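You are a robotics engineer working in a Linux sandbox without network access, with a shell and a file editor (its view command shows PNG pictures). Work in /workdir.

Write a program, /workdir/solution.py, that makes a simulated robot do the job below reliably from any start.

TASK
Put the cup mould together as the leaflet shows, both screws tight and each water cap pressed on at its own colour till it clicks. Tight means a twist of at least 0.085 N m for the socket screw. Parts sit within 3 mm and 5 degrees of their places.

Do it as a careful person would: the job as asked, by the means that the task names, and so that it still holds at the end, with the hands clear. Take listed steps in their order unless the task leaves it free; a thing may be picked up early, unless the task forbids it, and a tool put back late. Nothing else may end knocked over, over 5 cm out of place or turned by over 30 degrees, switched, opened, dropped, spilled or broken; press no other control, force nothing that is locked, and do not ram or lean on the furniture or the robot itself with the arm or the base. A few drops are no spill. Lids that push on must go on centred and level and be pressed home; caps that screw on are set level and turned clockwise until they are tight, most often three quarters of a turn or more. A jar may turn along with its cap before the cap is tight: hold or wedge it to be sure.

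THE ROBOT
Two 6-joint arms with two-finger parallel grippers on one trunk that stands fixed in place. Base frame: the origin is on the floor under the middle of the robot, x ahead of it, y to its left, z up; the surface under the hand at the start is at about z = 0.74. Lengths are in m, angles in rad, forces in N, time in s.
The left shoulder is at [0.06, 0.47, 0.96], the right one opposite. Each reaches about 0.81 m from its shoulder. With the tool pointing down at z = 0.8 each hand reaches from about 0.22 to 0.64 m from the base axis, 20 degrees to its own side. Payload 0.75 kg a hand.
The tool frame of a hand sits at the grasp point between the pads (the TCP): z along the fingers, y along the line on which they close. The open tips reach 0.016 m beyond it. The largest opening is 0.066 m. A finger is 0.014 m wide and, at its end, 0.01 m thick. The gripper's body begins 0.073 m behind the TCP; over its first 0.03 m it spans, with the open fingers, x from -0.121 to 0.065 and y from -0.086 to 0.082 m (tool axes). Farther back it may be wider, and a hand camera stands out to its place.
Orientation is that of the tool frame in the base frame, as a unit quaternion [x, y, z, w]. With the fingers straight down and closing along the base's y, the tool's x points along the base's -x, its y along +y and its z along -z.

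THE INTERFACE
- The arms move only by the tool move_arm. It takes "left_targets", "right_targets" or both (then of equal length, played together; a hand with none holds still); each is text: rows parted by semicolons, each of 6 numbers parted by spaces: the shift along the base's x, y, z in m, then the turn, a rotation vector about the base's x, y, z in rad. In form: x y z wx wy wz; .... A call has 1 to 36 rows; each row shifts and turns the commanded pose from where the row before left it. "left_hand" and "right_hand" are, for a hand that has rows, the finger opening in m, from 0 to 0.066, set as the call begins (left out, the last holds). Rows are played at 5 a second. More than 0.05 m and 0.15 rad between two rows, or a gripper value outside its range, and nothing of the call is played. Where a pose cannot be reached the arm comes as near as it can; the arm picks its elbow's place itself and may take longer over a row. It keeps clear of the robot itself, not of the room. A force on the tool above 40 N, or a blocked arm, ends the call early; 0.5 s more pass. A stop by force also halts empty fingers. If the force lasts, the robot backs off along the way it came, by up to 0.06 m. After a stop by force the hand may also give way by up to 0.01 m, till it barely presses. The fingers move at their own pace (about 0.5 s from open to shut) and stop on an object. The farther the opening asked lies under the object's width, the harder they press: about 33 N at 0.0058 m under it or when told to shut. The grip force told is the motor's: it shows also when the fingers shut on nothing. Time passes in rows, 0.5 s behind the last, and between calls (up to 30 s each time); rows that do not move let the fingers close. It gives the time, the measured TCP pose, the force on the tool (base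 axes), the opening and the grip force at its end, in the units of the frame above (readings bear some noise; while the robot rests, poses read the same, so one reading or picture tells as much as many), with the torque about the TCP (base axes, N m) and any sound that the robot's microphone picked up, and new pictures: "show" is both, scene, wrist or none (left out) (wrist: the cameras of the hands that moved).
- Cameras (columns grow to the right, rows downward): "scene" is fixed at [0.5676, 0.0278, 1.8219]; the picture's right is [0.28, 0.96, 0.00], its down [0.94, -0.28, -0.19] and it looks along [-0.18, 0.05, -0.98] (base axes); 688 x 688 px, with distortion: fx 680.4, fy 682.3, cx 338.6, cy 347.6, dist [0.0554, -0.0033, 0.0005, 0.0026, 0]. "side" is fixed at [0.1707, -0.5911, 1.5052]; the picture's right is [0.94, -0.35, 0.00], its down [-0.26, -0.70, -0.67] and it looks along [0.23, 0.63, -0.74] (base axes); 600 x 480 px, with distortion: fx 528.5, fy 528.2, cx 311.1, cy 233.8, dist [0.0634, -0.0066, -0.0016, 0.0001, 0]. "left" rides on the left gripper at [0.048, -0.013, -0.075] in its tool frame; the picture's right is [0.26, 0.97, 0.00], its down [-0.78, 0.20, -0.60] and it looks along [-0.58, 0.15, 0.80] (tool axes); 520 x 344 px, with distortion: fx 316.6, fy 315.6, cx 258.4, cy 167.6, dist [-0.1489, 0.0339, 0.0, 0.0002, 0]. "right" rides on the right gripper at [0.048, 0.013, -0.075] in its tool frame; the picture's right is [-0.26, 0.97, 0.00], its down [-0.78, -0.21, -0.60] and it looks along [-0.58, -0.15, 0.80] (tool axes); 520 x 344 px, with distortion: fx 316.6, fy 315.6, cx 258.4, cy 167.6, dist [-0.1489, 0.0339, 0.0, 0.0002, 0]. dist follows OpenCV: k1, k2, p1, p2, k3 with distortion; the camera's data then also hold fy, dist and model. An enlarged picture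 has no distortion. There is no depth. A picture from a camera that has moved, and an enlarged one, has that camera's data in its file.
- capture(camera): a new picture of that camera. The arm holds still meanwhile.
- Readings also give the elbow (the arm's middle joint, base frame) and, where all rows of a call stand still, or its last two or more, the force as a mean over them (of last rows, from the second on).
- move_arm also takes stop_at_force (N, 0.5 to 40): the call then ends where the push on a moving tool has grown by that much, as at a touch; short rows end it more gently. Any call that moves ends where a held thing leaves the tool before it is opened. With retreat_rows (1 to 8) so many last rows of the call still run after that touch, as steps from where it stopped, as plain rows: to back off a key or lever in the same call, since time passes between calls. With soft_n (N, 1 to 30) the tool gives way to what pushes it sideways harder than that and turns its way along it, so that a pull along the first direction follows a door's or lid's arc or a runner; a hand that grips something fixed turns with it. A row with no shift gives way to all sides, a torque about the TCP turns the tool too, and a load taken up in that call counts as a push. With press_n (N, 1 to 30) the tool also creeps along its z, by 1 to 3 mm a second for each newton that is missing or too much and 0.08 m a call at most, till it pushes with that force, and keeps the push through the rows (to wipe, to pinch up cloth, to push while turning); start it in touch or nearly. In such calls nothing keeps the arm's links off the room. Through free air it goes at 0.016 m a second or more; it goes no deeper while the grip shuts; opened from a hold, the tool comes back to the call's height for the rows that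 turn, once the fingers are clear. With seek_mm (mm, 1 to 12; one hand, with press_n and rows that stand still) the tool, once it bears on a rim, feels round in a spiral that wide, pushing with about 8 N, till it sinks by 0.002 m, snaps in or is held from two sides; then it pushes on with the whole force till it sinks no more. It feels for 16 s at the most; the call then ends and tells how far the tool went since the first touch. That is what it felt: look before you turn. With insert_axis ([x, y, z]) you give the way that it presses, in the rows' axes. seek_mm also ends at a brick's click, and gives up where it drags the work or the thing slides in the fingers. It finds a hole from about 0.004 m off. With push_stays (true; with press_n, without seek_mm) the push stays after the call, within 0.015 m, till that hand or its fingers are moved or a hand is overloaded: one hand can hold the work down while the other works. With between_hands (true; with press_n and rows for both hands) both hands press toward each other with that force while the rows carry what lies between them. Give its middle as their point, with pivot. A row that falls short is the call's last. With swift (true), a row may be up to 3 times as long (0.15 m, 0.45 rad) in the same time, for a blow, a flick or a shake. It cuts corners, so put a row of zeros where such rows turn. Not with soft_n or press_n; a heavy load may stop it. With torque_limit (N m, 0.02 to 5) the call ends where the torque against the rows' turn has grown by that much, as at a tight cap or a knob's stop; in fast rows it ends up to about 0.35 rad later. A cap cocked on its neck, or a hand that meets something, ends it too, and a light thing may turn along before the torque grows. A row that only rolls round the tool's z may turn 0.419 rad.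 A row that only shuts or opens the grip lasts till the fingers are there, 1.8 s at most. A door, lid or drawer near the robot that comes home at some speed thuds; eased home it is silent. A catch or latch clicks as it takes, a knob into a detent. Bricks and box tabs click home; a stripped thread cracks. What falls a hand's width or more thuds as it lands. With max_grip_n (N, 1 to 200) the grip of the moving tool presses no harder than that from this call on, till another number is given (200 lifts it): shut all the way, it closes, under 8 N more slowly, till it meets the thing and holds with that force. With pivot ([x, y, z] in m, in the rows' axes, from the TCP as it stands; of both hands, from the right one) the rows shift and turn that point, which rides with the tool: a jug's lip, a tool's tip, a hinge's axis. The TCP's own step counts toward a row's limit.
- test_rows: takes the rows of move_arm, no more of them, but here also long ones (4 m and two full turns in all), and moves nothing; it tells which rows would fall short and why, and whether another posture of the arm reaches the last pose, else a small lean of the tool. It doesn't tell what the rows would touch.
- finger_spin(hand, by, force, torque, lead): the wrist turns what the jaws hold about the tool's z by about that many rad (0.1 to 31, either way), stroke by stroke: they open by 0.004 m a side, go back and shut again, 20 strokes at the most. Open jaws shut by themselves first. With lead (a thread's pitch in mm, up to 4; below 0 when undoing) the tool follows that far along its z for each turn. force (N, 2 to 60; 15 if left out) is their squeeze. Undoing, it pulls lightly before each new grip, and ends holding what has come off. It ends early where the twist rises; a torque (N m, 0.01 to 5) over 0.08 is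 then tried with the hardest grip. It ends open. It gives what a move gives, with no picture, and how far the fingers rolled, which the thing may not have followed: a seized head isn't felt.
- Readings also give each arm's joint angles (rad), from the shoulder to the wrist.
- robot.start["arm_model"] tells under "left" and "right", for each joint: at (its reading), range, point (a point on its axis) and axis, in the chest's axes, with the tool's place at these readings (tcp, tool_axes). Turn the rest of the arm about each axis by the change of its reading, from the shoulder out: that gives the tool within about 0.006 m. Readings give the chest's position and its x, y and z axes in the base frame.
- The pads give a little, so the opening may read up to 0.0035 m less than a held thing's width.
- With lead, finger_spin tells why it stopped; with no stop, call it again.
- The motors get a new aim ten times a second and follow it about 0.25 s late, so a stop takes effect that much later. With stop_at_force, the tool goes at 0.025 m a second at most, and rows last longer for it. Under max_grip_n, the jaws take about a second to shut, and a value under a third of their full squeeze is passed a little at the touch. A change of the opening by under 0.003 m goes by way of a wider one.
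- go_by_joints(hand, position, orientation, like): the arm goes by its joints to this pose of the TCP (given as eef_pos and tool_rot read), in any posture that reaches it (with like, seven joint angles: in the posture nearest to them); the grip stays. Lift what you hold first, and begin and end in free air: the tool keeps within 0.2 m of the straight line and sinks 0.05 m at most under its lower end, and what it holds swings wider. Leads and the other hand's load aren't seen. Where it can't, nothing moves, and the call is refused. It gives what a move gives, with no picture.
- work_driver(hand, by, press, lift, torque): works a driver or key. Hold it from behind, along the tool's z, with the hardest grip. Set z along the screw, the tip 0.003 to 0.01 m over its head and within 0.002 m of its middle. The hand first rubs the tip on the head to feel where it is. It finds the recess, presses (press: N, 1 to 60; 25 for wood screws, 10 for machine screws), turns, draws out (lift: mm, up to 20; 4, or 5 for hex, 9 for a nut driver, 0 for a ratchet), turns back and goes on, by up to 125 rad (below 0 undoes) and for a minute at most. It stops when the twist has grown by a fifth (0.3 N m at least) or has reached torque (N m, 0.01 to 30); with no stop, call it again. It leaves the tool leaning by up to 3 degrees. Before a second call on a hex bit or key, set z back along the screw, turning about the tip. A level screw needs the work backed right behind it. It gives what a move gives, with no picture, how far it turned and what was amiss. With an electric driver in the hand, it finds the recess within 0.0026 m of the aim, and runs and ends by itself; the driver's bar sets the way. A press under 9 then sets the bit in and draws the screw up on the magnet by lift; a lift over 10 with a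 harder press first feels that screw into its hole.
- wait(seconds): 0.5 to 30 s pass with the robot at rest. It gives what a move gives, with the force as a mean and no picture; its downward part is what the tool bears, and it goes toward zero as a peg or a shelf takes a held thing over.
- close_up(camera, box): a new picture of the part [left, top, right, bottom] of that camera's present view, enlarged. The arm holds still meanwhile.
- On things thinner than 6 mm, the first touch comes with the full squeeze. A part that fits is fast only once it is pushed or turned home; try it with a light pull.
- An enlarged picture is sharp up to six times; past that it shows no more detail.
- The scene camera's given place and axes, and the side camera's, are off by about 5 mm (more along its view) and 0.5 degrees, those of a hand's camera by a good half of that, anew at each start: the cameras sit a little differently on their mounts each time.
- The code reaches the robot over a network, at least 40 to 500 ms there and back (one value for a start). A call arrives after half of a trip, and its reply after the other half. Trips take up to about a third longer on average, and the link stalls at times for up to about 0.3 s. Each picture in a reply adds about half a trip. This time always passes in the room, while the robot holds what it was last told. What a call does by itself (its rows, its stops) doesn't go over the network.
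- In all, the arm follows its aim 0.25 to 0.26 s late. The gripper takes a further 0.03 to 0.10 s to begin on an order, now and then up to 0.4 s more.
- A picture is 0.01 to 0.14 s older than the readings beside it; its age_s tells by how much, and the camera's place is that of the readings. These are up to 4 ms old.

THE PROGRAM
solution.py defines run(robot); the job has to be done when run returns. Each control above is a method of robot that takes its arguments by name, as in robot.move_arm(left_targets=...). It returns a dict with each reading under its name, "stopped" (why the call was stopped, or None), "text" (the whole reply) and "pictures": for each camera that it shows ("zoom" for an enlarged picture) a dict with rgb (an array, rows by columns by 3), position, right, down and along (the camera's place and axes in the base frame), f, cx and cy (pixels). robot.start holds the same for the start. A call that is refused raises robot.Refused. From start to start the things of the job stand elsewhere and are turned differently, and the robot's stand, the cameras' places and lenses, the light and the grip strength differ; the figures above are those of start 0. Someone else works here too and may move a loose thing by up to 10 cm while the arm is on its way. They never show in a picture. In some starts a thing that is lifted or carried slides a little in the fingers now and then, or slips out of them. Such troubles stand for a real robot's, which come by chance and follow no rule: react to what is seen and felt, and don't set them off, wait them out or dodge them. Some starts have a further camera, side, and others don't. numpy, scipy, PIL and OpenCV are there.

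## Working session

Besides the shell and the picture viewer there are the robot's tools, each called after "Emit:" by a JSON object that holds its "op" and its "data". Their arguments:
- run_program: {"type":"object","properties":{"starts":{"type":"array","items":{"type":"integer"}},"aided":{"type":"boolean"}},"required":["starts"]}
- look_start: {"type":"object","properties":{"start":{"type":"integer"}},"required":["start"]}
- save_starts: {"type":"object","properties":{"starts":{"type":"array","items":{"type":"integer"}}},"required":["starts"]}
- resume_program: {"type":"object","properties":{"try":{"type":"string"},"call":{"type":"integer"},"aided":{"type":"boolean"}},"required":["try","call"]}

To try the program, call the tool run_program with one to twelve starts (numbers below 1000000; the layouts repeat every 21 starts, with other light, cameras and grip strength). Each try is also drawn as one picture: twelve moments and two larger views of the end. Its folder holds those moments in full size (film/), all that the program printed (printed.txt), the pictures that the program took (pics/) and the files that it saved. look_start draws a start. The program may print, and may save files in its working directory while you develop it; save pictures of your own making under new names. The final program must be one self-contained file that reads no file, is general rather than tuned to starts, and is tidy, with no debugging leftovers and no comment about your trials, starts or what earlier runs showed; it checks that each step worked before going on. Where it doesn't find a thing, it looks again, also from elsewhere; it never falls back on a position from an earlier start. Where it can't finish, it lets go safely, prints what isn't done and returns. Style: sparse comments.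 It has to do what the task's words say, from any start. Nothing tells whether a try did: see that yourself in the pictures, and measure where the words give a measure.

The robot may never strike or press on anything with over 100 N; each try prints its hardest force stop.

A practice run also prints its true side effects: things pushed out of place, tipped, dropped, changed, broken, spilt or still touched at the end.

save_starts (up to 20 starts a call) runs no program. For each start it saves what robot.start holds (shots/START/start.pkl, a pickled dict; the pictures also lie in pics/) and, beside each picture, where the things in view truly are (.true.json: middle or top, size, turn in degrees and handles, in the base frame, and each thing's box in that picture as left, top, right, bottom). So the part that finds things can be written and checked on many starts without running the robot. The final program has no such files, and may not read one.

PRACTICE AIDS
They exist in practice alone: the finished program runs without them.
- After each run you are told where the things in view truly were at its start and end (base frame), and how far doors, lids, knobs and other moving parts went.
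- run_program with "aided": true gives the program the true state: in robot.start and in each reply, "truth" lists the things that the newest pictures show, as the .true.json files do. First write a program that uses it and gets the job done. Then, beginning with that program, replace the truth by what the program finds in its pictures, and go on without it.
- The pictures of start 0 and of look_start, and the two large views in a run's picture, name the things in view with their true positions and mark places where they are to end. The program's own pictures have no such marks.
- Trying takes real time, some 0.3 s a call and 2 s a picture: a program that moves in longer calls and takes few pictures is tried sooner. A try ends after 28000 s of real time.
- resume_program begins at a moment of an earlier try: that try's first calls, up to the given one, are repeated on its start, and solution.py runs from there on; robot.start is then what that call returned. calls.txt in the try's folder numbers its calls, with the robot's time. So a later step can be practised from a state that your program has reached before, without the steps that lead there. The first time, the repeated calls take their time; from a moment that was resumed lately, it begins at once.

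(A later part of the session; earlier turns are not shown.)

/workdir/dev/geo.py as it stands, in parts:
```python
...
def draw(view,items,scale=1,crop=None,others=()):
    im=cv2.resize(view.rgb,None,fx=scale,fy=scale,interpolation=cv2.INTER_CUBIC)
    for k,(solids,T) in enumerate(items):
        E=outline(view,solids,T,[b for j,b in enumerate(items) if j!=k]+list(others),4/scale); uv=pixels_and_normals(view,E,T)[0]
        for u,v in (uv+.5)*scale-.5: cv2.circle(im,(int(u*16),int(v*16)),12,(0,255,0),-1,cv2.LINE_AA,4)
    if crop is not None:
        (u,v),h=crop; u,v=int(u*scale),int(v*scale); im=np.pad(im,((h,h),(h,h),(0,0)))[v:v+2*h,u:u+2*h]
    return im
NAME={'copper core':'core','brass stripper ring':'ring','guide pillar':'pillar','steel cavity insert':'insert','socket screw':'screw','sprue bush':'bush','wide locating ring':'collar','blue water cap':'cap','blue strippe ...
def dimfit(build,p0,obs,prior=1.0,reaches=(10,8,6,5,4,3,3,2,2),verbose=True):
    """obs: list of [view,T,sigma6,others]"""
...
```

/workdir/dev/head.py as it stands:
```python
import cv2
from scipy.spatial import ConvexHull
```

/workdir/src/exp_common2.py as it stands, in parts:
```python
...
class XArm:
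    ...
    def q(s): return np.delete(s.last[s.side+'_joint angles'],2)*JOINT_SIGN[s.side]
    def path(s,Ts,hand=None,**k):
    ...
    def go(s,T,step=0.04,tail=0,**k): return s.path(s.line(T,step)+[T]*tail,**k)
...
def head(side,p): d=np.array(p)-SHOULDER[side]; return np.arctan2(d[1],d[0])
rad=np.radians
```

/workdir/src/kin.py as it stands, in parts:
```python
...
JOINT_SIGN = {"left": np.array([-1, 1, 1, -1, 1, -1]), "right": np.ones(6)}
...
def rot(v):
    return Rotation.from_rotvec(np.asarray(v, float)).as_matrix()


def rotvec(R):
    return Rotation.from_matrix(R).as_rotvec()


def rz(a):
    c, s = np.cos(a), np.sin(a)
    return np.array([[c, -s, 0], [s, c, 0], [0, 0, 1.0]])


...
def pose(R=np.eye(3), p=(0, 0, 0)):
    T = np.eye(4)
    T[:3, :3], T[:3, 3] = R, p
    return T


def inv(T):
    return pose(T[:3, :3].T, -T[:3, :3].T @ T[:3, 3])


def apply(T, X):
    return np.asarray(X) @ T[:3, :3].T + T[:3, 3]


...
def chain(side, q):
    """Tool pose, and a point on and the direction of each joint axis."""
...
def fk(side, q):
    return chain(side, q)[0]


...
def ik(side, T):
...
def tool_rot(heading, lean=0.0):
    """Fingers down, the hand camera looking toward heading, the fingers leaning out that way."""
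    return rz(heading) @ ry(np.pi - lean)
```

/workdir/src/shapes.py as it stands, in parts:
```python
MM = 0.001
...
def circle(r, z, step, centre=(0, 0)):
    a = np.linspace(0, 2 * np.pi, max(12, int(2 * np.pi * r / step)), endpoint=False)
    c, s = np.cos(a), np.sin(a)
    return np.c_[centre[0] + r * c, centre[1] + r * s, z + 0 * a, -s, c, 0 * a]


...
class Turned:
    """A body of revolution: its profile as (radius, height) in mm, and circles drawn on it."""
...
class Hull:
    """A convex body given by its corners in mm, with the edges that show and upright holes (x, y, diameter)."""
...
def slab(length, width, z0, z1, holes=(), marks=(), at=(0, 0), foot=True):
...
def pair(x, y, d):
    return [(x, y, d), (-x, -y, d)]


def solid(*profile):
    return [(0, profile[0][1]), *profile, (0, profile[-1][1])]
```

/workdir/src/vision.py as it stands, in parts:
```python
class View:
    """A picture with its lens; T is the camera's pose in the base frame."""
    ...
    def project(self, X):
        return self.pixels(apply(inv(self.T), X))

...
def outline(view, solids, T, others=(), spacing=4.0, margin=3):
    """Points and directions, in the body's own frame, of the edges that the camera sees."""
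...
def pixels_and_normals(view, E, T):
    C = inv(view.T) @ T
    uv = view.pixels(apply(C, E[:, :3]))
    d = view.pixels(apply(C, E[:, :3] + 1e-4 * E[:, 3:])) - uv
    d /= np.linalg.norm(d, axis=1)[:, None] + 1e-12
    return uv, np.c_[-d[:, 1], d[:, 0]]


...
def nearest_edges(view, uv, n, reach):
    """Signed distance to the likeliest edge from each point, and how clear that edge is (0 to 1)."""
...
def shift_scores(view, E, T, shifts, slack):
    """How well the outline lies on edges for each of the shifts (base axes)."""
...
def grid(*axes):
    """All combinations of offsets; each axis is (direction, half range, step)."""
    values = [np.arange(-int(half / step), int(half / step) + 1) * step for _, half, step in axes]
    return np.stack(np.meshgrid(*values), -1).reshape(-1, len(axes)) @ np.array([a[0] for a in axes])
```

```bash
cd /workdir; cat > dev/g3.py <<'E'
exec(open('dev/geo.py').read())
z=pickle.load(open('runs/005_start9/grip.pkl','rb'))
def fingers(w,an,af,zt,yo,bn,bf,yi1,yo1):
    out=[]
    for s in (1,-1):
        def c(x,y,z): return np.array((x,s*(w/2+y),z))
        tip=[c(an,0,zt),c(af,0,zt),c(af,yo,zt),c(an,yo,zt)]; mid=[c(bn,yi1,-38),c(bf,yi1,-38),c(bf,yo1,-38),c(bn,yo1,-38)]
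        lines=[(t,t+(m-t)*k) for t,m,k in zip(tip,mid,(.8,1,.1,.6))]+[(tip[i-1],tip[i]) for i in (1,)]
        out.append(Hull(tip+mid,lines))
    return out
def toolT(r,side): return pose(Rotation.from_quat(r[side+'_tool_rot']).as_matrix(),r[side+'_eef_pos'])
p0=dict(an=7,af=-2.5,zt=17,yo=1.5,bn=19,bf=-20,yi1=5,yo1=21)
if __name__=='__main__':
  obs=[]
  for i in range(20):
    s=pickle.load(open(f'shots/{i}/start.pkl','rb'))
    for side in ('left','right'):
        v=View(s['pictures'][side]); v.T=inv(toolT(s,side))@v.T; obs.append([v,np.eye(4),np.array([.003]*3+[.005]*3)])
  for rnd in range(2):
    S=fingers(66,**p0)
    for o in obs:
        v=o[0]; E=outline(v,S,np.eye(4)); G=grid(*[(e,.009,.001) for e in np.eye(3)]); sc=shift_scores(v,E,np.eye(4),G,3); o[1]=pose(p=G[sc.argmax()])
    print(np.array([o[1][:3,3]*1000 for o in obs]).std(0),np.array([o[1][:3,3]*1000 for o in obs]).mean(0))
    p0=dimfit(lambda **p:fingers(66,**p),p0,obs,3,(12,10,8,6,5,4,3,3,2,2))
    X=np.array([np.r_[o[1][:3,3]*1000,np.degrees(rotvec(o[1][:3,:3]))] for o in obs]); print(X.mean(0),X.std(0),np.abs(X).max(0))
    m=X.mean(0); 
    for k in ('an','af','bn','bf'): p0[k]+=m[0]
    p0['zt']+=m[2]
  print(X[19])
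  ims=[]
  for k in (0.066,0.04,0.015,0.0):
    r=z[('right',k)]; v=View(r['pictures']['right']); v.T=inv(toolT(r,'right'))@v.T
    v.rgb=(255*(v.rgb/255.)**0.55).astype(np.uint8); ims.append(draw(v,[(fingers(r['right_gripper_width']*1000,**p0),pose(p=-m[:3]/1000)@obs[19][1])],1.5))
  cv2.imwrite('my/z.png',np.vstack([np.hstack(ims[:2]),np.hstack(ims[2:])])[...,::-1])
E
time python3 dev/g3.py
```

```text
[2.245  2.1903 2.941 ] [ 1.4   -0.05   0.475]
an=7.75(0.45) af=-2.23(0.45) zt=14.99(0.47) yo=1.22(0.09) bn=18.21(0.47) bf=-20.28(0.52) yi1=4.70(0.11) yo1=24.67(0.30) rms 0.21
[ 1.3984 -0.0646  0.4628  0.0424 -0.008   0.0453] [2.2013 2.1012 2.914  0.2058 0.152  0.1503] [6.5327 5.0004 8.102  0.4766 0.3725 0.4026]
[2.2078 2.1674 2.9748] [ 0.025 -0.05   0.275]
an=9.12(0.45) af=-0.86(0.45) zt=15.17(0.47) yo=1.26(0.09) bn=19.61(0.47) bf=-19.00(0.52) yi1=4.74(0.11) yo1=24.75(0.31) rms 0.2
[ 0.0205 -0.0628  0.2706  0.0407 -0.0104  0.047 ] [2.2016 2.1003 2.9117 0.2058 0.1534 0.1511] [5.1641 5.0008 8.3185 0.4598 0.3952 0.4118]
[-1.5921 -4.897   3.4177 -0.107  -0.2296 -0.0497]
real	0m34.042s
user	0m36.197s
sys	0m2.891s
```

View /workdir/my/z.png

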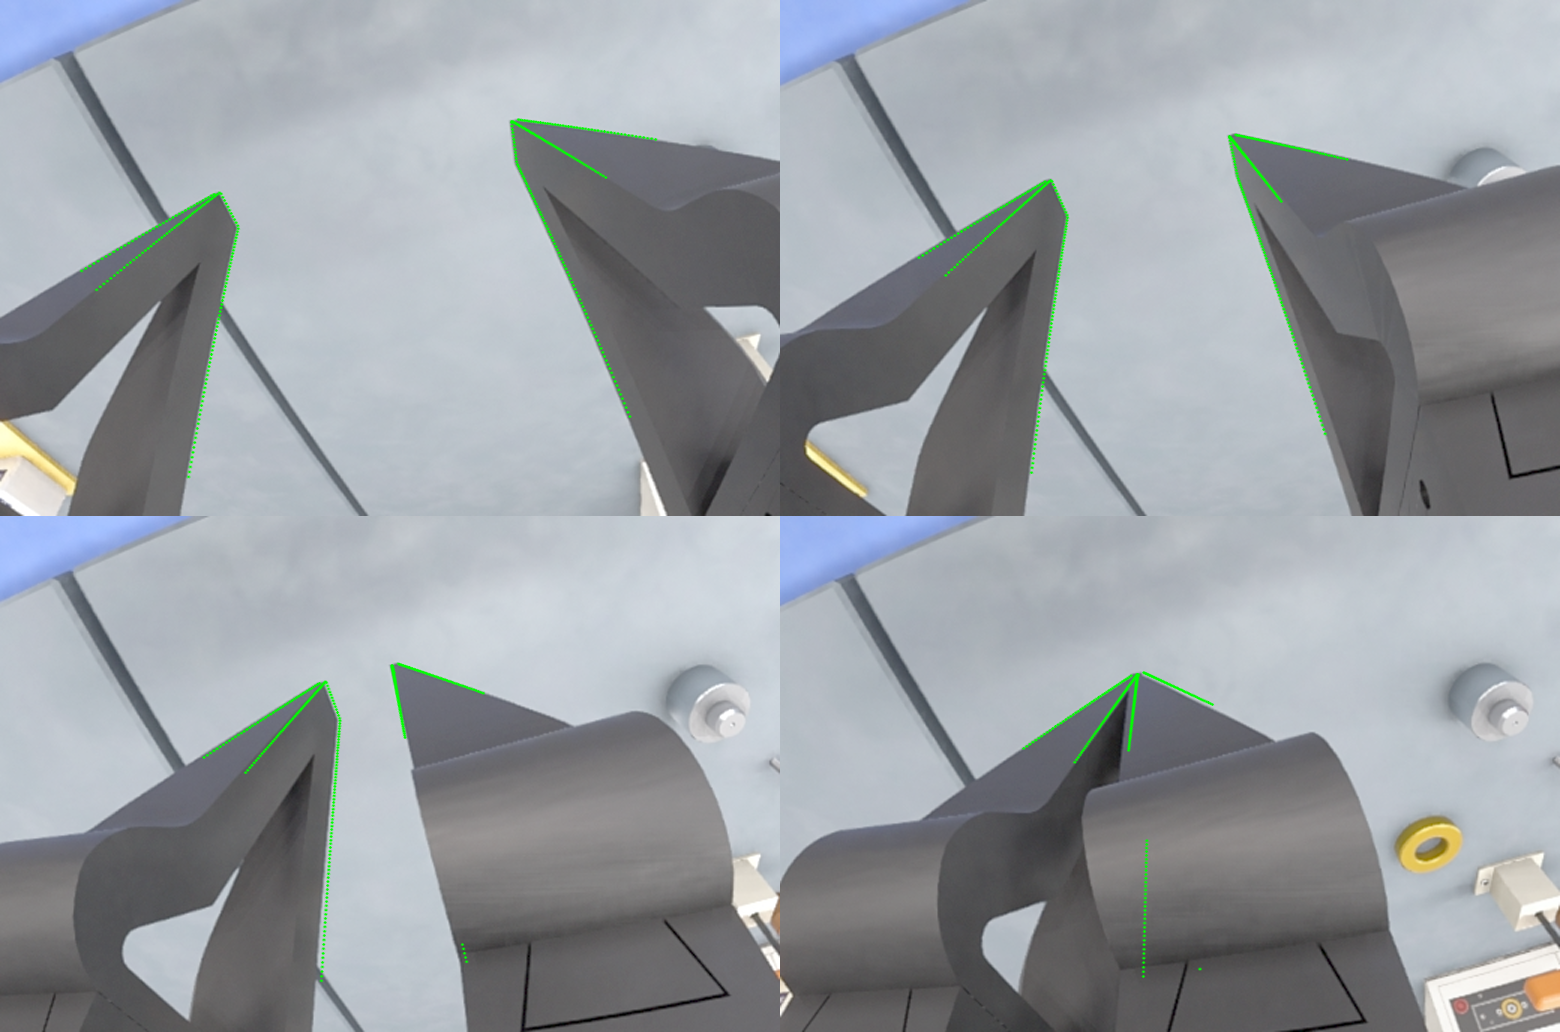

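```bash
cd /workdir; cat > src/parts.py <<'E'
SCREW_HOLE = (57, 17)
NIPPLE = (112, -36)
SHAPES = {
    "core": [Turned(solid((10.8, 0), (12, 1.2), (12, 20), (15, 20), (15, 30), (14, 30), (10.8, 52), (9, 54)))],
    "ring": [Turned([(16.5, 0), (17.9, 0), (19, 1.1), (19, 8.9), (17.9, 10), (16.5, 10), (15.4, 8.9), (15.4, 1.1),
                     (16.5, 0)])],
    "pillar": [Turned(solid((4.5, 0), (6, 1.5), (6, 68), (4.5, 70)))],
    "insert": [Turned(solid((17.7, 0), (19, 1.3), (19, 27.3), (18.5, 27.8), (9, 27.8), (9, 38), (7.5, 40)))],
    "screw": [Turned(solid((2.3, 0), (3, 0.7), (3, 18), (5, 18), (5, 23.5), (4.5, 24)), [(2.8, 24)])],
    "bush": [Turned(solid((4.9, 0), (6, 1.1), (6, 13.5), (12, 13.5), (12, 24.3), (10.8, 25.5)), [(2.9, 25.5)])],
    "collar": [Turned([(13.6, 0), (22.8, 0), (24, 1.2), (24, 10.8), (22.8, 12), (13.6, 12), (12.4, 10.8), (12.4, 1.2),
                       (13.6, 0)])],
    "cap": [Turned(solid((10.9, 0), (10.9, 17.5), (9.5, 17.5), (9.5, 23.6), (6.5, 27)))],
    "stripper": [slab(170, 52, 0, 10, pair(72, 0, 13.5) + pair(30, 0, 39.6))],
    "cavity": [slab(170, 52, 0, 28, pair(72, 0, 12.9) + pair(30, 0, 38.4) + pair(*SCREW_HOLE, 5.8))],
    "runner": [slab(170, 52, 0, 14, pair(72, 0, 12.8) + pair(30, 0, 19.3) + pair(*SCREW_HOLE, 6.7) + [(0, 0, 12.4)])],
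    "base": [slab(180, 64, 12, 32, pair(72, 0, 12.3) + pair(30, 0, 24.3), foot=False),
             slab(267.5, 114.5, 0, 12, marks=[(s * NIPPLE[0], NIPPLE[1], 34) for s in (1, -1)], foot=False),
             *[Turned(solid((4.4, 12), (4.4, 27), (3.4, 28)), at=(s * NIPPLE[0], NIPPLE[1], 0)) for s in (1, -1)]],
    "rack": [slab(230, 28, 0, 22, [(-95, 0, 13.5), (-50, 0, 13.5), (-10, 0, 13.5), (35, 0, 7), (75, 0, 7)], foot=False)],
}


def fingers(opening, margin=0.0):
    """Both fingers in the tool frame; with a margin they only serve to hide things."""
    out = []
    for s in (1, -1):
        def rim(x0, x1, y0, y1, z):
            corners = ((x1 + margin, y0 - margin), (x0 - margin, y0 - margin), (x0 - margin, y1 + margin),
                       (x1 + margin, y1 + margin))
            return [np.array((x, s * (opening / MM / 2 + y), z)) for x, y in corners]
        tip, mid = rim(-0.9, 9.1, 0, 1.3, 15.3 + margin), rim(-19, 19.6, 4.7, 24.7, -38)
        lines = [(a, a + (b - a) * k) for a, b, k in zip(tip, mid, (0.8, 1, 0.1, 0.6))] + [tip[:2]]
        out.append(Hull(tip + mid, lines))
        if margin:
            out.append(Hull(mid + rim(-25, 26, 5.5, 24, -44) + rim(-28, 29, 6, 24, -50) + rim(-28, 29, 6, 24, -58)
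                            + rim(-22, 22, 6, 26, -75)))
    return out


E
cat >> src/vision.py <<'E'
def motion(x, pivot):
    R = rot(x[3:])
    return pose(R, pivot + x[:3] - R @ pivot)


def scene_outline(view, bodies, fixed, spacing):
    """The seen edges of all bodies, in the base frame."""
    out = [np.zeros((0, 6))]
    for i, (solids, T) in enumerate(bodies):
        E = outline(view, solids, T, [*bodies[:i], *bodies[i + 1:], *fixed], spacing)
        out.append(np.c_[apply(T, E[:, :3]), E[:, 3:] @ T[:3, :3].T])
    return np.vstack(out)


def align(view, bodies, fixed, pivot, spread, reaches=(6, 4, 3, 2, 2), start=np.zeros(6), spacing=3.0):
    """Moves the bodies as one till their edges lie on the picture's.

    spread is the prior: six deviations (shift, turn about the pivot), or a matrix whose columns are
    the likely errors. Gives the motion, the share of edges found, and the motion's covariance."""
    B = np.diag(spread) if np.ndim(spread) == 1 else spread
    u = np.linalg.lstsq(B, start, rcond=None)[0]
    share, H, E = 0.0, np.eye(B.shape[1]), None
    for k, reach in enumerate(reaches):
        D = motion(B @ u, pivot)
        if E is None or k == len(reaches) - 2:
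            E = scene_outline(view, [(s, D @ T) for s, T in bodies], fixed, spacing)
            E = np.c_[apply(inv(D), E[:, :3]), E[:, 3:] @ D[:3, :3]]
        if len(E) < 8:
            break
        uv, n = pixels_and_normals(view, E, D)
        d, w = nearest_edges(view, uv, n, reach)
        X, eps = apply(D, E[:, :3]), 1e-5
        slope = np.stack([((view.project(X + e * eps) - uv) * n).sum(1) / eps for e in np.eye(3)], 1)
        J = np.c_[slope, np.cross(X - apply(D, pivot), slope)] @ B
        step = np.zeros_like(u)
        for _ in range(5):
            weight = w / (1 + ((d - J @ step) / (0.1 + reach / 4)) ** 2)
            H = (J.T * weight) @ J + np.eye(len(u))
            step = np.linalg.solve(H, J.T @ (weight * d) - u)
        u = u + step
        share = np.mean((w > 0.25) & (np.abs(d - J @ step) < 0.9))
    return motion(B @ u, pivot), share, B @ np.linalg.inv(H) @ B.T


E
cat >> dev/geo.py <<'E'
def toolT(r,side): return pose(Rotation.from_quat(r[side+'_tool_rot']).as_matrix(),r[side+'_eef_pos'])
E
cat > dev/g5.py <<'E'
exec(open('dev/geo.py').read())
import time
V=[x for x in pickle.load(open('runs/005_start9/views.pkl','rb')) if x[0]=='right']
z=pickle.load(open('runs/005_start9/grip.pkl','rb'))
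r=z[('right',0.066)]; v=View(r['pictures']['right']); v.T=inv(toolT(r,'right'))@v.T
F=fingers(0.0659); E=outline(v,F,np.eye(4)); G=grid(*[(e,.010,.001) for e in np.eye(3)]); sc=shift_scores(v,E,np.eye(4),G,3)
D,sh,C=align(v,[(F,np.eye(4))],[],v.T[:3,3],[.003]*3+[.005]*3,start=np.r_[G[sc.argmax()],0,0,0]); print(D[:3,3],sh,np.sqrt(np.diag(C)))
mount=inv(D)@v.T
B=pose(rz(-np.pi/2),[.46,.031,.74]); ims=[]; out=[]
for side,cmd,r in V:
    t0=time.time()
    v=View(r['pictures'][side]); Tr=toolT(r,side); v.T=Tr@mount
    fx=[(fingers(r[side+'_gripper_width'],1.5),Tr)]; bodies=[(SHAPES['base'],B)]
    E=scene_outline(v,bodies,fx,5); eye=v.T[:3,3]; best=(0,)
    for a in np.radians(np.arange(-6,7,2)):
        M=motion(np.r_[0,0,0,v.T[:3,2]*a],eye)
        G=grid((v.T[:3,0],.03,.002),(v.T[:3,1],.03,.002),(v.T[:3,2],.015,.005)); sc=shift_scores(v,E,M,G,5)
        if sc.max()>best[0]: best=(sc.max(),np.r_[G[sc.argmax()],v.T[:3,2]*a])
    D,sh,C=align(v,bodies,fx,eye,[.02]*3+[.1]*3,(12,10,8,6,4,3,2,2),best[1])
    ims.append(draw(v,[(SHAPES['base'],D@B)],1,others=fx))
    Tt=inv(D)@Tr; q=np.delete(r[side+'_joint angles'],2)
    print(round(best[0],2),round(sh,2),((Tt-Tr)[:3,3]*1000).round(1),np.degrees(rotvec(Tt[:3,:3]@Tr[:3,:3].T)).round(2),'dq',((ik(side,Tt)-ik(side,Tr))*1000).round(1),'q',q.round(2),round(time.time()-t0,1))
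    out.append((Tr,Tt,cmd))
pickle.dump(out,open('my/pnp9.pkl','wb'))
cv2.imwrite('my/z.png',np.vstack([np.hstack(ims[i:i+4]) for i in (0,4,8)])[...,::-1])
E
python3 dev/g5.py
```

```text
[-0.0015 -0.0052  0.0033] 0.940625 [0.0001 0.0002 0.0002 0.0018 0.0021 0.0015]
0.73 0.96 [ 3.3 -2.2  2.6] [-0.95  2.47 -1.55] dq [-15.9  32.  -62.4  20.3  71.9   8.8] q [0.83 0.53 1.24 0.01 1.37 0.82] 1.2
0.77 0.92 [ 3.5 -5.6 -3. ] [ 0.26  1.39 -1.29] dq [-21.1   4.4   1.6  25.6   5.2  -9.6] q [ 0.9   0.51  1.48 -0.06  1.    0.41] 1.4
0.76 0.99 [ 3.1 -4.  -0.4] [-0.18  2.11 -1.67] dq [-15.6  12.5 -27.5  24.9  42.8   4.2] q [0.81 0.61 1.39 0.   0.81 0.02] 1.3
0.74 0.9 [ 4.3 -3.9 -2.3] [ 0.18  1.93 -1.69] dq [-14.3  10.2 -18.1  24.2  28.8   7. ] q [ 0.82  0.62  1.49  0.11  0.44 -0.14] 1.7
0.73 0.93 [ 2.2 -1.5  0.7] [ 0.37  2.05 -0.95] dq [-12.9  14.6 -26.9  22.6  34.3  10.7] q [ 0.72  0.77  1.13  0.4   1.01 -1.02] 2.0
0.72 0.86 [ 1.5 -1.9 -0.4] [ 0.33  1.74 -1.38] dq [-13.3  11.4 -17.6  23.7  24.8   6.2] q [ 0.72  0.67  1.28  0.17  1.12 -0.92] 2.7
0.65 0.9 [ 6.  -6.2 -3.9] [-0.69  1.32 -1.85] dq [-23.4  11.3  -7.2  17.7  17.1  -0.6] q [ 1.12  0.47  1.5  -0.17  1.12  1.18] 1.0
0.63 0.89 [ 6.2 -3.9 -5.2] [-0.34  1.29 -2.21] dq [-22.4  19.5 -11.4  18.5  10.    3.9] q [ 0.99  0.05  2.15 -0.21  0.54  0.44] 1.2
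0.73 0.97 [ 3.6 -5.4 -1.5] [-0.45  1.89 -1.57] dq [-17.6  14.7 -26.8  22.7  37.7   3.4] q [ 0.99  0.68  0.94 -0.16  1.32  0.66] 1.5
0.74 0.78 [ 2.5 -6.5 -7.8] [ 0.44  1.21 -1.91] dq [-22.4  -6.3  36.2  21.8 -23.7   8.4] q [0.94 0.37 1.29 0.   1.5  0.76] 1.1
0.72 0.91 [ 1.1 -0.4 -1.8] [ 0.8   2.34 -1.21] dq [-13.8  24.6 -34.7  32.5  36.5   8.3] q [ 0.56  0.69  1.09  0.18  1.34 -1.22] 1.8
0.75 0.93 [ 2.7 -3.5  1.9] [-0.62  2.34 -1.52] dq [-17.8  22.9 -44.8  22.8  57.7   5.3] q [0.82 0.56 1.23 0.01 1.37 0.82] 1.1
```

View /workdir/my/z.png

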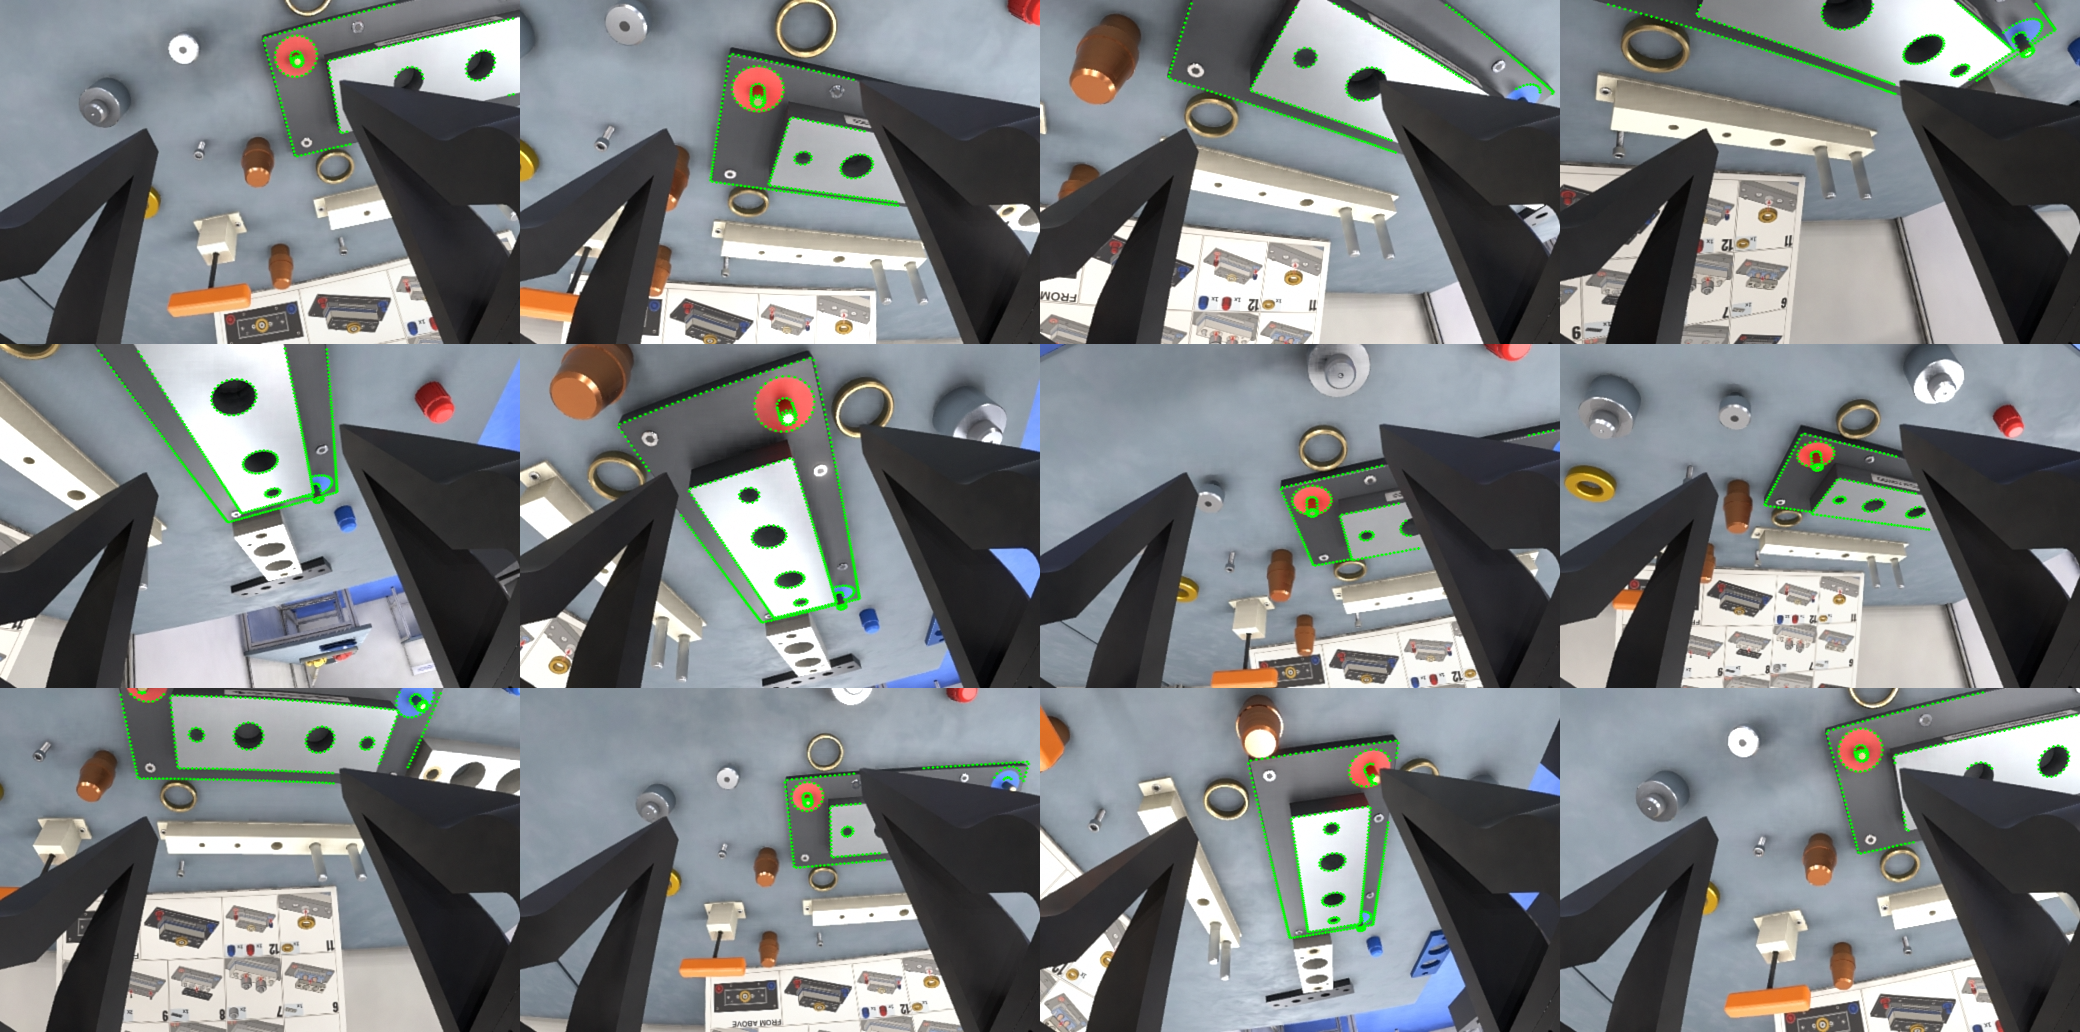

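```bash
cd /workdir; cat > dev/g6.py <<'E'
exec(open('dev/geo.py').read())
from scipy.optimize import least_squares
O=pickle.load(open('my/pnp9.pkl','rb')); side='right'
def grav(q):
    T,P,A=chain(side,q); W=P[4]; masses=[(0.8,(P[1]+P[2])/2),(0.6,(P[2]+P[4])/2),(0.9,W+0.09*T[:3,2])]
    tau=np.zeros(6)
    for j in range(6):
        for k,(m,c) in enumerate(masses):
            if j<=(1,3,5)[k]: tau[j]+=A[j]@np.cross(c-P[j],[0,0,-9.81*m])
    return tau
def model(x,Tr,cmd,use):
    q=ik(side,Tr); dq=x[:6].copy()
    if 'g' in use: dq+=x[6:12]*grav(q)
    if 'b' in use: dq+=x[22:28]*np.tanh((ik(side,cmd)-q)/0.004)
    T=fk(side,q+dq)
    if 'm' in use: T=T@pose(rot(x[19:22]),x[16:19])
    return motion(np.r_[x[12:15],0,0,x[15]],np.array([.46,.03,.74]))@T
sig=np.r_[[.03]*6,[.001,.005,.005,.01,.02,.01],.005,.005,.0001,.0001,[.0005]*3,[.003]*3,[.005]*6]
for use in ('','g','gm','gmb'):
    def f(u): 
        r=[]
        for Tr,Tt,cmd in O:
            M=model(u*sig,Tr,cmd,use); r+=[(Tt-M)[:3,3]*1000/.4,np.degrees(rotvec(Tt[:3,:3]@M[:3,:3].T))/.1]
        return np.r_[np.concatenate(r),u]
    o=least_squares(f,np.zeros(len(sig))); R=o.fun[:72].reshape(12,6)*[.4,.4,.4,.1,.1,.1]
    print(use,'rms',R.std(0).round(2),(o.x*sig*1000).round(1))
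    if use=='g': print(R.round(2))
print([grav(ik(side,o[0])).round(1) for o in O[:3]])
E
python3 dev/g6.py
```

```text
 rms [1.09 1.36 2.53 0.43 0.38 0.25] [-4.9 -8.8 17.7 21.6 14.8 16.3 -0.   0.  -0.  -0.  -0.   0.   8.9  1.  -0.2  0.   0.   0.   0.   0.   0.   0.   0.   0.   0.   0.   0.   0. ]
g rms [0.77 0.97 2.3  0.43 0.38 0.27] [ -3.6  15.3 -45.3  20.8  16.3  17.8   0.   -3.   17.6 -26.2 -15.3   0.    8.8   0.   -0.1   0.    0.    0.    0.    0.    0.    0.    0.    0.    0.    0.
   0.    0. ]
[[ 1.    1.42  3.94 -0.65  0.61 -0.09]
 [ 0.03 -1.24 -1.25  0.52 -0.27  0.44]
 [-0.5   0.02  1.63 -0.28  0.26  0.01]
 [-0.66  0.36  0.16 -0.18 -0.02 -0.05]
 [-0.52  0.19 -0.22  0.01 -0.32  0.38]
 [-1.09  0.12 -0.99  0.18 -0.21  0.19]
 [ 1.45 -0.41 -1.96 -0.03 -0.03 -0.1 ]
 [ 1.06  1.39  0.13  0.04 -0.4  -0.31]
 [-0.41 -0.38  1.28 -0.05  0.19 -0.2 ]
 [-0.02 -2.21 -4.99  1.08 -0.72 -0.6 ]
 [-0.65  0.69 -2.09  0.42  0.27  0.1 ]
 [ 0.36  0.06  2.83 -0.32  0.52 -0.05]]
gm rms [0.57 0.96 2.31 0.41 0.37 0.26] [ -4.9   5.2 -39.2  22.9  19.   15.6   0.   -2.3  16.9  -4.5  -6.3   0.    9.1   0.5  -0.1   0.   -0.7   0.4   1.7   1.2  -3.5   0.2   0.    0.    0.    0.
   0.    0. ]
gmb rms [0.69 0.8  1.63 0.41 0.4  0.2 ] [-11.5   3.9 -42.   23.4  17.4  17.6  -0.   -2.5  19.3  -2.   20.7  -0.    8.    2.9  -0.1   0.   -0.5   0.8   1.8  -2.7  -5.5   0.2   2.7  -1.2   4.    1.6
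   7.3  -7.3]
[array([ 0. ,  7.3,  3.5, -0. ,  0. , -0. ]), array([0. , 7. , 3.3, 0. , 0.1, 0. ]), array([ 0. ,  7.6,  3.5, -0. ,  0.3,  0. ])]
```

```bash
cd /workdir; cat >> dev/geo.py <<'E'
import json,glob
def truth(i):
    seen={}
    for f in glob.glob(f'shots/{i%21}/pics/*.true.json'):
        for x in json.load(open(f))['things']: seen[(x['name'],tuple(x['centre']))]=x
    return [(NAME[x['name']],pose(rz(np.radians(x['yaw'])),[*x['centre'][:2],x['foot_top_z'][0]])) for x in seen.values()]
E
cat > dev/g7.py <<'E'
exec(open('dev/g5.py').read().split('B=pose')[0])
O=pickle.load(open('my/pnp9.pkl','rb'))
tr=truth(9); B=pose(rz(-np.pi/2),[.46,.031,.74]); out=[]; Bs=[]
things=[(SHAPES[k],T) for k,T in tr if k!='pillar']
for (side,cmd,r),(Tr,Tt,_) in zip(V,O):
    v=View(r['pictures'][side]); v.T=Tt@mount
    fx=[(fingers(r[side+'_gripper_width'],1.5),Tt)]; eye=v.T[:3,3]
    E=scene_outline(v,things,fx+[(SHAPES['base'],B)],3)
    G=grid((v.T[:3,0],.012,.001),(v.T[:3,1],.012,.001),(v.T[:3,2],.015,.005)); sc=shift_scores(v,E,np.eye(4),G,3)
    D,sh,C=align(v,things,fx+[(SHAPES['base'],B)],eye,[.02]*3+[.1]*3,(8,6,4,3,2,2,2,2),np.r_[G[sc.argmax()],0,0,0])
    T2=inv(D)@Tt; out.append((Tr,T2,cmd)); Bapp=inv(D)@B
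    print(len(E),round(sh,2),'base appears at',((Bapp-B)[:3,3]*1000).round(1),np.degrees(rotvec(Bapp[:3,:3]@B[:3,:3].T)).round(2),'sd',(np.sqrt(np.diag(C))*[1e3,1e3,1e3,57,57,57]).round(2))
pickle.dump(out,open('my/pnp9b.pkl','wb'))
E
python3 dev/g7.py; sed -i 's/pnp9.pkl/pnp9b.pkl/' dev/g6.py; python3 dev/g6.py
```

```text
[-0.0015 -0.0052  0.0033] 0.940625 [0.0001 0.0002 0.0002 0.0018 0.0021 0.0015]
902 0.79 base appears at [ 0.2 -0.8  0.8] [ 0.69 -0.33  0.09] sd [0.47 0.64 0.44 0.13 0.1  0.05]
764 0.71 base appears at [-0.8 -1.9  1.3] [-0.7   0.7  -0.55] sd [0.21 0.33 0.29 0.08 0.07 0.04]
481 0.82 base appears at [-0.2 -0.9  0.7] [-0.03  0.12 -0.17] sd [0.3  0.46 0.39 0.12 0.1  0.08]
368 0.78 base appears at [-1.  -1.5  1.1] [-0.67  0.71 -0.15] sd [0.38 0.65 0.92 0.21 0.19 0.09]
594 0.77 base appears at [-0.1  0.   0.3] [-0.04  0.25  0.  ] sd [0.83 0.24 0.58 0.07 0.16 0.08]
1183 0.81 base appears at [-0.5 -2.4  1.5] [-0.22  0.21  0.03] sd [0.21 0.07 0.11 0.02 0.05 0.02]
995 0.72 base appears at [-4.1 -0.5  3.7] [0.05 0.58 0.04] sd [0.2  0.37 0.56 0.1  0.08 0.03]
1174 0.78 base appears at [-3.6 -2.8  2.3] [-0.09  0.37  0.1 ] sd [0.19 0.38 0.23 0.06 0.05 0.05]
517 0.79 base appears at [-0.8 -1.2  1.4] [-0.17  0.12 -0.04] sd [0.65 0.89 0.52 0.12 0.14 0.07]
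848 0.79 base appears at [-5.3 -2.1  6.5] [-0.73  0.9   0.72] sd [0.57 1.12 0.66 0.18 0.12 0.05]
1103 0.82 base appears at [ 0.6 -3.6  2.4] [-0.28 -0.25  0.04] sd [0.23 0.11 0.32 0.04 0.06 0.02]
946 0.78 base appears at [ 0.3 -0.8  0.7] [ 0.4  -0.2   0.01] sd [0.39 0.56 0.39 0.12 0.09 0.04]
 rms [0.51 0.95 0.64 0.2  0.15 0.11] [-7.1 -4.9  3.1 23.8 29.6 13.8 -0.  -0.   0.  -0.  -0.  -0.   7.1 -0.6 -0.   0.   0.   0.   0.   0.   0.   0.   0.   0.   0.   0.   0.   0. ]
g rms [0.47 0.99 0.6  0.17 0.16 0.1 ] [ -7.9 -13.   11.7  23.9  28.6  12.8   0.    0.9  -2.   -6.4   3.4   0.    7.1  -0.1  -0.    0.    0.    0.    0.    0.    0.    0.    0.    0.    0.    0.
   0.    0. ]
[[ 0.73 -0.86 -0.42 -0.03  0.1  -0.03]
 [ 0.35  0.47  0.02 -0.03  0.1  -0.03]
 [-0.37  0.59  0.59 -0.06  0.02 -0.14]
 [-0.06  1.48  0.98 -0.45  0.24 -0.25]
 [-0.11  1.75 -1.07  0.14 -0.19 -0.  ]
 [-0.49 -0.21 -0.29  0.11 -0.3   0.07]
 [-0.38 -0.27  0.49  0.13  0.23  0.13]
 [-0.49  0.4  -0.66  0.07 -0.1   0.08]
 [-0.29  0.03  0.39 -0.18 -0.03 -0.13]
 [ 0.89 -1.92  0.47  0.13  0.11  0.07]
 [-0.26 -0.43 -0.64  0.18 -0.14 -0.03]
 [ 0.53 -1.04 -0.42  0.04  0.1  -0.06]]
gm rms [0.47 0.78 0.63 0.14 0.09 0.1 ] [ -6.8 -14.8  15.2  25.2  28.8  13.4  -0.    1.3  -4.2  -5.7   8.8  -0.    6.5  -1.8  -0.    0.   -0.7  -0.    1.    2.6   2.3   0.1   0.    0.    0.    0.
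   0.    0. ]
gmb rms [0.46 0.75 0.63 0.14 0.09 0.11] [ -8.1 -14.4  15.5  26.6  28.6   9.7  -0.    1.3  -4.2  -7.7   9.7  -0.    6.2  -1.5  -0.    0.   -0.7  -0.    0.9   2.1   2.3   0.1   0.9   0.    0.3   1.9
   0.5   3.3]
[array([ 0. ,  7.3,  3.5, -0. ,  0. , -0. ]), array([0. , 7. , 3.3, 0. , 0.1, 0. ]), array([ 0. ,  7.6,  3.5, -0. ,  0.3,  0. ])]
```

```bash
cd /workdir
cat src/kin.py src/exp_common2.py > solution.py; cat >> solution.py <<'E'
def run(robot):
    out={}
    for side,sg in (('right',-1),('left',1)):
        A=XArm(robot,side); log=[]
        def rec(tag): log.append((tag,ik(side,A.cmd),ik(side,A.T()),A.q(),A.tau(),A.last['t']))
        p=np.array([0.45,sg*0.08,0.87]); T=pose(tool_rot(head(side,p),rad(20)),p)
        A.go(T); rec('go'); q0=ik(side,T); q=q0.copy()
        for s in [1]*10+[-1]*20+[1]*20+[-1]*10:
            q=q+s*np.array([1.5,2,2,3,3,3])*1e-3
            A.path([fk(side,q)]); rec('tri')
        rng=np.random.default_rng(0)
        for k in range(6):
            q=q0+rng.normal(0,0.04,6); A.go(fk(side,q)); rec('move')
            A.path([A.cmd]*5); rec('wait')
            amp=np.array([.008,.015,.018,.02,.02,.02]); n=12
            A.path([fk(side,q+amp*(1-i/n)*(1,1,-1,-1)[i%4]) for i in range(n)]+[fk(side,q)]); rec('dither')
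        out[side]=log
        A.go(pose(tool_rot(0),[0.3,sg*0.4,1.0]))
    pickle.dump(out,open('fr.pkl','wb'))
E
```

```text
(no output)
```

Emit:
{"op": "run_program", "data": {"starts": [9], "aided": true}}

```text
start 9: the program ran to its end; ended at 177 s after 160 calls; force stops 0; side effects: none; picture: runs/006_start9/film.png
truly, at the start (base frame, m): blue stripper plate middle [0.274, 0.322, 0.745], turned -91.0 degrees; thick cavity plate middle [0.489, 0.255, 0.754], turned -90.0 degrees; black runner plate middle [0.506, 0.412, 0.747], turned -169.0 degrees; guide pillar middle [0.597, 0.13, 0.779], turned -90.0 degrees; copper core middle [0.655, -0.152, 0.767], turned -140.0 degrees; brass stripper ring middle [0.544, -0.068, 0.745], turned 150.0 degrees; steel cavity insert middle [0.414, -0.253, 0.76], turned -169.0 degrees; guide pillar middle [0.597, 0.085, 0.779], turned -90.0 degrees; copper core middle [0.504, -0.137, 0.767], turned 92.0 degrees; brass stripper ring middle [0.378, -0.061, 0.745], turned 53.0 degrees; steel cavity insert middle [0.31, -0.037, 0.76], turned 73.0 degrees; sprue bush middle [0.391, -0.164, 0.753], turned -53.0 degrees; wide locating ring middle [0.531, -0.284, 0.746], turned 88.0 degrees; socket screw middle [0.656, -0.076, 0.752], turned -54.0 degrees; socket screw middle [0.485, -0.189, 0.752], turned 89.0 degrees; blue water cap middle [0.394, 0.23, 0.753], turned 126.0 degrees
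truly, at the end (base frame, m): blue stripper plate middle [0.274, 0.322, 0.745], turned -91.0 degrees; thick cavity plate middle [0.489, 0.255, 0.754], turned -90.0 degrees; black runner plate middle [0.506, 0.412, 0.747], turned -169.0 degrees; guide pillar middle [0.597, 0.13, 0.779], turned -90.0 degrees; copper core middle [0.655, -0.152, 0.767], turned -140.0 degrees; brass stripper ring middle [0.544, -0.068, 0.745], turned 150.0 degrees; steel cavity insert middle [0.414, -0.253, 0.76], turned -169.0 degrees; guide pillar middle [0.597, 0.085, 0.779], turned -90.0 degrees; copper core middle [0.504, -0.137, 0.767], turned 92.0 degrees; brass stripper ring middle [0.378, -0.061, 0.745], turned 53.0 degrees; steel cavity insert middle [0.31, -0.037, 0.76], turned 73.0 degrees; sprue bush middle [0.391, -0.164, 0.753], turned -53.0 degrees; wide locating ring middle [0.531, -0.284, 0.746], turned 88.0 degrees; socket screw middle [0.656, -0.076, 0.752], turned -54.0 degrees; socket screw middle [0.485, -0.189, 0.752], turned 89.0 degrees; blue water cap middle [0.394, 0.23, 0.753], turned 126.0 degrees
```

```bash
cd /workdir; python3 -c "import matplotlib" 2>&1; cat > dev/plot.py <<'E'
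import numpy as np,cv2
def plot(series,title='',w=330,h=260):
    im=np.full((h,w,3),255,np.uint8); X=np.concatenate([np.asarray(s[0],float) for s in series]); Y=np.concatenate([np.asarray(s[1],float) for s in series])
    x0,x1,y0,y1=X.min(),X.max()+1e-9,Y.min(),Y.max()+1e-9
    cols=[(200,0,0),(0,0,220),(0,150,0),(0,140,255),(150,0,150),(0,0,0)]
    for s,c in zip(series,cols*5):
        p=np.c_[40+(np.asarray(s[0])-x0)/(x1-x0)*(w-50),h-20-(np.asarray(s[1])-y0)/(y1-y0)*(h-40)].astype(np.int32)
        cv2.polylines(im,[p],False,c,1,cv2.LINE_AA)
        for a in p: cv2.circle(im,tuple(map(int,a)),2,c,-1)
    for t,p in ((title,(60,12)),(f'{y1:.1f}',(0,24)),(f'{y0:.1f}',(0,h-20)),(f'{x0:.1f}',(35,h-5)),(f'{x1:.1f}',(w-40,h-5))): cv2.putText(im,t,p,0,.4,(0,0,0),1,cv2.LINE_AA)
    return im
E
cat > dev/f1.py <<'E'
import pickle,sys; sys.path.insert(0,'dev')
from plot import *
np.set_printoptions(precision=1,suppress=True,linewidth=160)
o=pickle.load(open('runs/006_start9/fr.pkl','rb')); R=[]
for side,L in o.items():
    tri=[l for l in L if l[0] in('go','tri')]; c=np.array([l[1] for l in tri]); q=np.array([l[2] for l in tri]); qq=np.array([l[3] for l in tri]); tau=np.array([l[4] for l in tri])
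    R.append(np.hstack([plot([((c-c[0])[:,j]*1e3,(q-c[0])[:,j]*1e3),((c-c[0])[:,j]*1e3,(qq-c[0])[:,j]*1e3)],f'{side} q{j}') for j in range(6)]))
    if side=='right': R.append(np.hstack([plot([((c-q)[:,j]*1e3,tau[:,j])],f'tau vs err {j}') for j in range(6)]))
    for l in L:
        if l[0] in('move','wait','dither'): print(side,l[0],(l[2]-l[1])*1e3,l[4])
cv2.imwrite('my/z.png',np.vstack(R))
E
python3 dev/f1.py
```

```text
Traceback (most recent call last):
  File "<string>", line 1, in <module>
    import matplotlib
ModuleNotFoundError: No module named 'matplotlib'
right move [-10.   11.8   3.8  27.6  10.4 -32.4] [-0.1 -0.3 -2.  -0.1 -1.1 -0.1]
right wait [ -9.9  11.6   3.4  28.1  12.7 -30.7] [ 0.4  0.1 -1.8  0.  -1.1 -0.1]
right dither [ -7.7   7.2  17.2  29.   -1.2 -33.8] [-0.   0.9  0.1  0.  -0.4  0. ]
right move [ -4.5 -15.4  26.3  33.5   0.4 -22.1] [-0.2  0.2  2.2 -0.   1.4  0. ]
right wait [ -4.6 -12.   20.9  33.6   2.4 -22.3] [-0.   0.7  2.4  0.1  1.4  0. ]
right dither [ -7.8   0.3  18.2  33.6  -3.9 -36.3] [ 0.3 -0.6 -1.7  0.  -0.8 -0. ]
right move [ -8.6  19.1  23.9  27.7   0.9 -27.3] [ 0.1  2.6  1.5  0.   0.2 -0. ]
right wait [ -9.1  18.8  22.2  29.7   0.4 -29. ] [ 0.1  2.2  1.  -0.1 -0.  -0.1]
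right dither [ -8.2  10.6  11.   30.4   6.4 -32.6] [ 0.2  1.2  0.9  0.1  0.2 -0. ]
right move [ -8.2 -14.5  10.2  27.6   2.9 -28.7] [ 0.3 -1.4 -1.1  0.1 -0.3 -0. ]
right wait [ -8.2 -13.9  12.5  27.4  -0.1 -26.9] [-0.8 -1.2 -0.6 -0.2 -0.1 -0. ]
right dither [ -8.   -3.1  18.   27.7   5.4 -25.6] [ 0.2 -0.2 -0.1  0.1  0.1  0.1]
right move [ -6.2  15.8  22.8  30.3   3.2 -19.6] [0.5 1.9 1.1 0.2 0.1 0. ]
right wait [ -5.7  14.4  23.3  29.    0.4 -23. ] [-0.6  1.3  0.7 -0.1 -0.   0.1]
right dither [ -5.    9.   11.7  30.2   8.4 -25.7] [-0.3  0.3 -1.3  0.  -0.9  0.1]
right move [-12.4  19.4  -0.5  26.3  12.5 -31.8] [-0.3  1.3 -0.6 -0.1 -0.9 -0. ]
right wait [-11.   17.5   2.7  30.5   9.7 -31. ] [-0.2  0.4 -2.1 -0.1 -1.5 -0.1]
right dither [ -7.7   8.6  14.4  29.1   2.  -23.3] [-0.2  0.9  0.5 -0.  -0.   0. ]
left move [  5.2  16.4  -0.7 -25.6  11.3  24.3] [ 0.  -0.2 -2.1  0.1 -1.3  0.1]
left wait [  5.9  15.7   0.9 -28.5   9.8  26.8] [-0.5  0.6 -1.4 -0.1 -1.   0. ]
left dither [  6.1   8.4  10.2 -22.5  -3.8  22.5] [-0.4  0.4 -1.5 -0.  -1.   0.1]
left move [  6.1 -12.   23.1 -18.6   2.8  26.5] [-0.6  0.6  2.1 -0.1  1.3  0.1]
left wait [  5.3 -10.9  21.  -21.9   2.3  21.2] [-0.   0.   2.   0.1  1.3  0. ]
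left dither [  4.4   3.4  11.3 -21.1  -2.3  17.5] [-0.2 -0.9 -1.6 -0.  -0.7  0. ]
left move [  3.4  20.9  19.9 -22.7  -2.   19.4] [-0.1  2.6  1.6 -0.   0.2 -0. ]
left wait [  3.9  20.5  16.8 -22.8   1.4  19.8] [-0.   1.6  0.9  0.   0.   0. ]
left dither [  6.6  13.6   8.4 -19.6   5.   21.2] [0.2 1.2 0.8 0.1 0.1 0. ]
left move [  5.7 -14.4   8.9 -26.8   2.8  21.7] [-0.1 -1.6 -1.5 -0.1 -0.5 -0. ]
left wait [  6.5 -13.5   8.8 -28.4   3.5  24.2] [ 0.1 -0.9 -0.8 -0.1 -0.2 -0.1]
left dither [  4.9   2.5   8.  -31.3   5.1  29. ] [ 0.  -0.5 -1.   0.1 -0.4  0.1]
left move [  1.3  18.8  19.4 -16.4  -0.3  26.1] [-0.3  1.8  1.   0.   0.1  0. ]
left wait [  1.4  17.7  19.8 -16.5  -2.4  19.9] [-0.7  1.4  0.3 -0.1 -0.2  0.1]
left dither [  7.4   9.3  11.7 -26.2  -3.3  23.7] [ 0.1 -0.3 -1.3  0.  -0.8  0. ]
left move [  2.1  17.    5.  -27.3   0.3  18.2] [ 0.3  0.2 -2.   0.  -1.6 -0.1]
left wait [  3.6  15.8   6.  -24.4   4.   19.9] [-0.7  0.9 -1.  -0.2 -1.  -0. ]
left dither [  4.7   9.5   9.9 -23.4   2.5  23.2] [-0.4  0.2 -0.7 -0.  -0.5  0.1]
```

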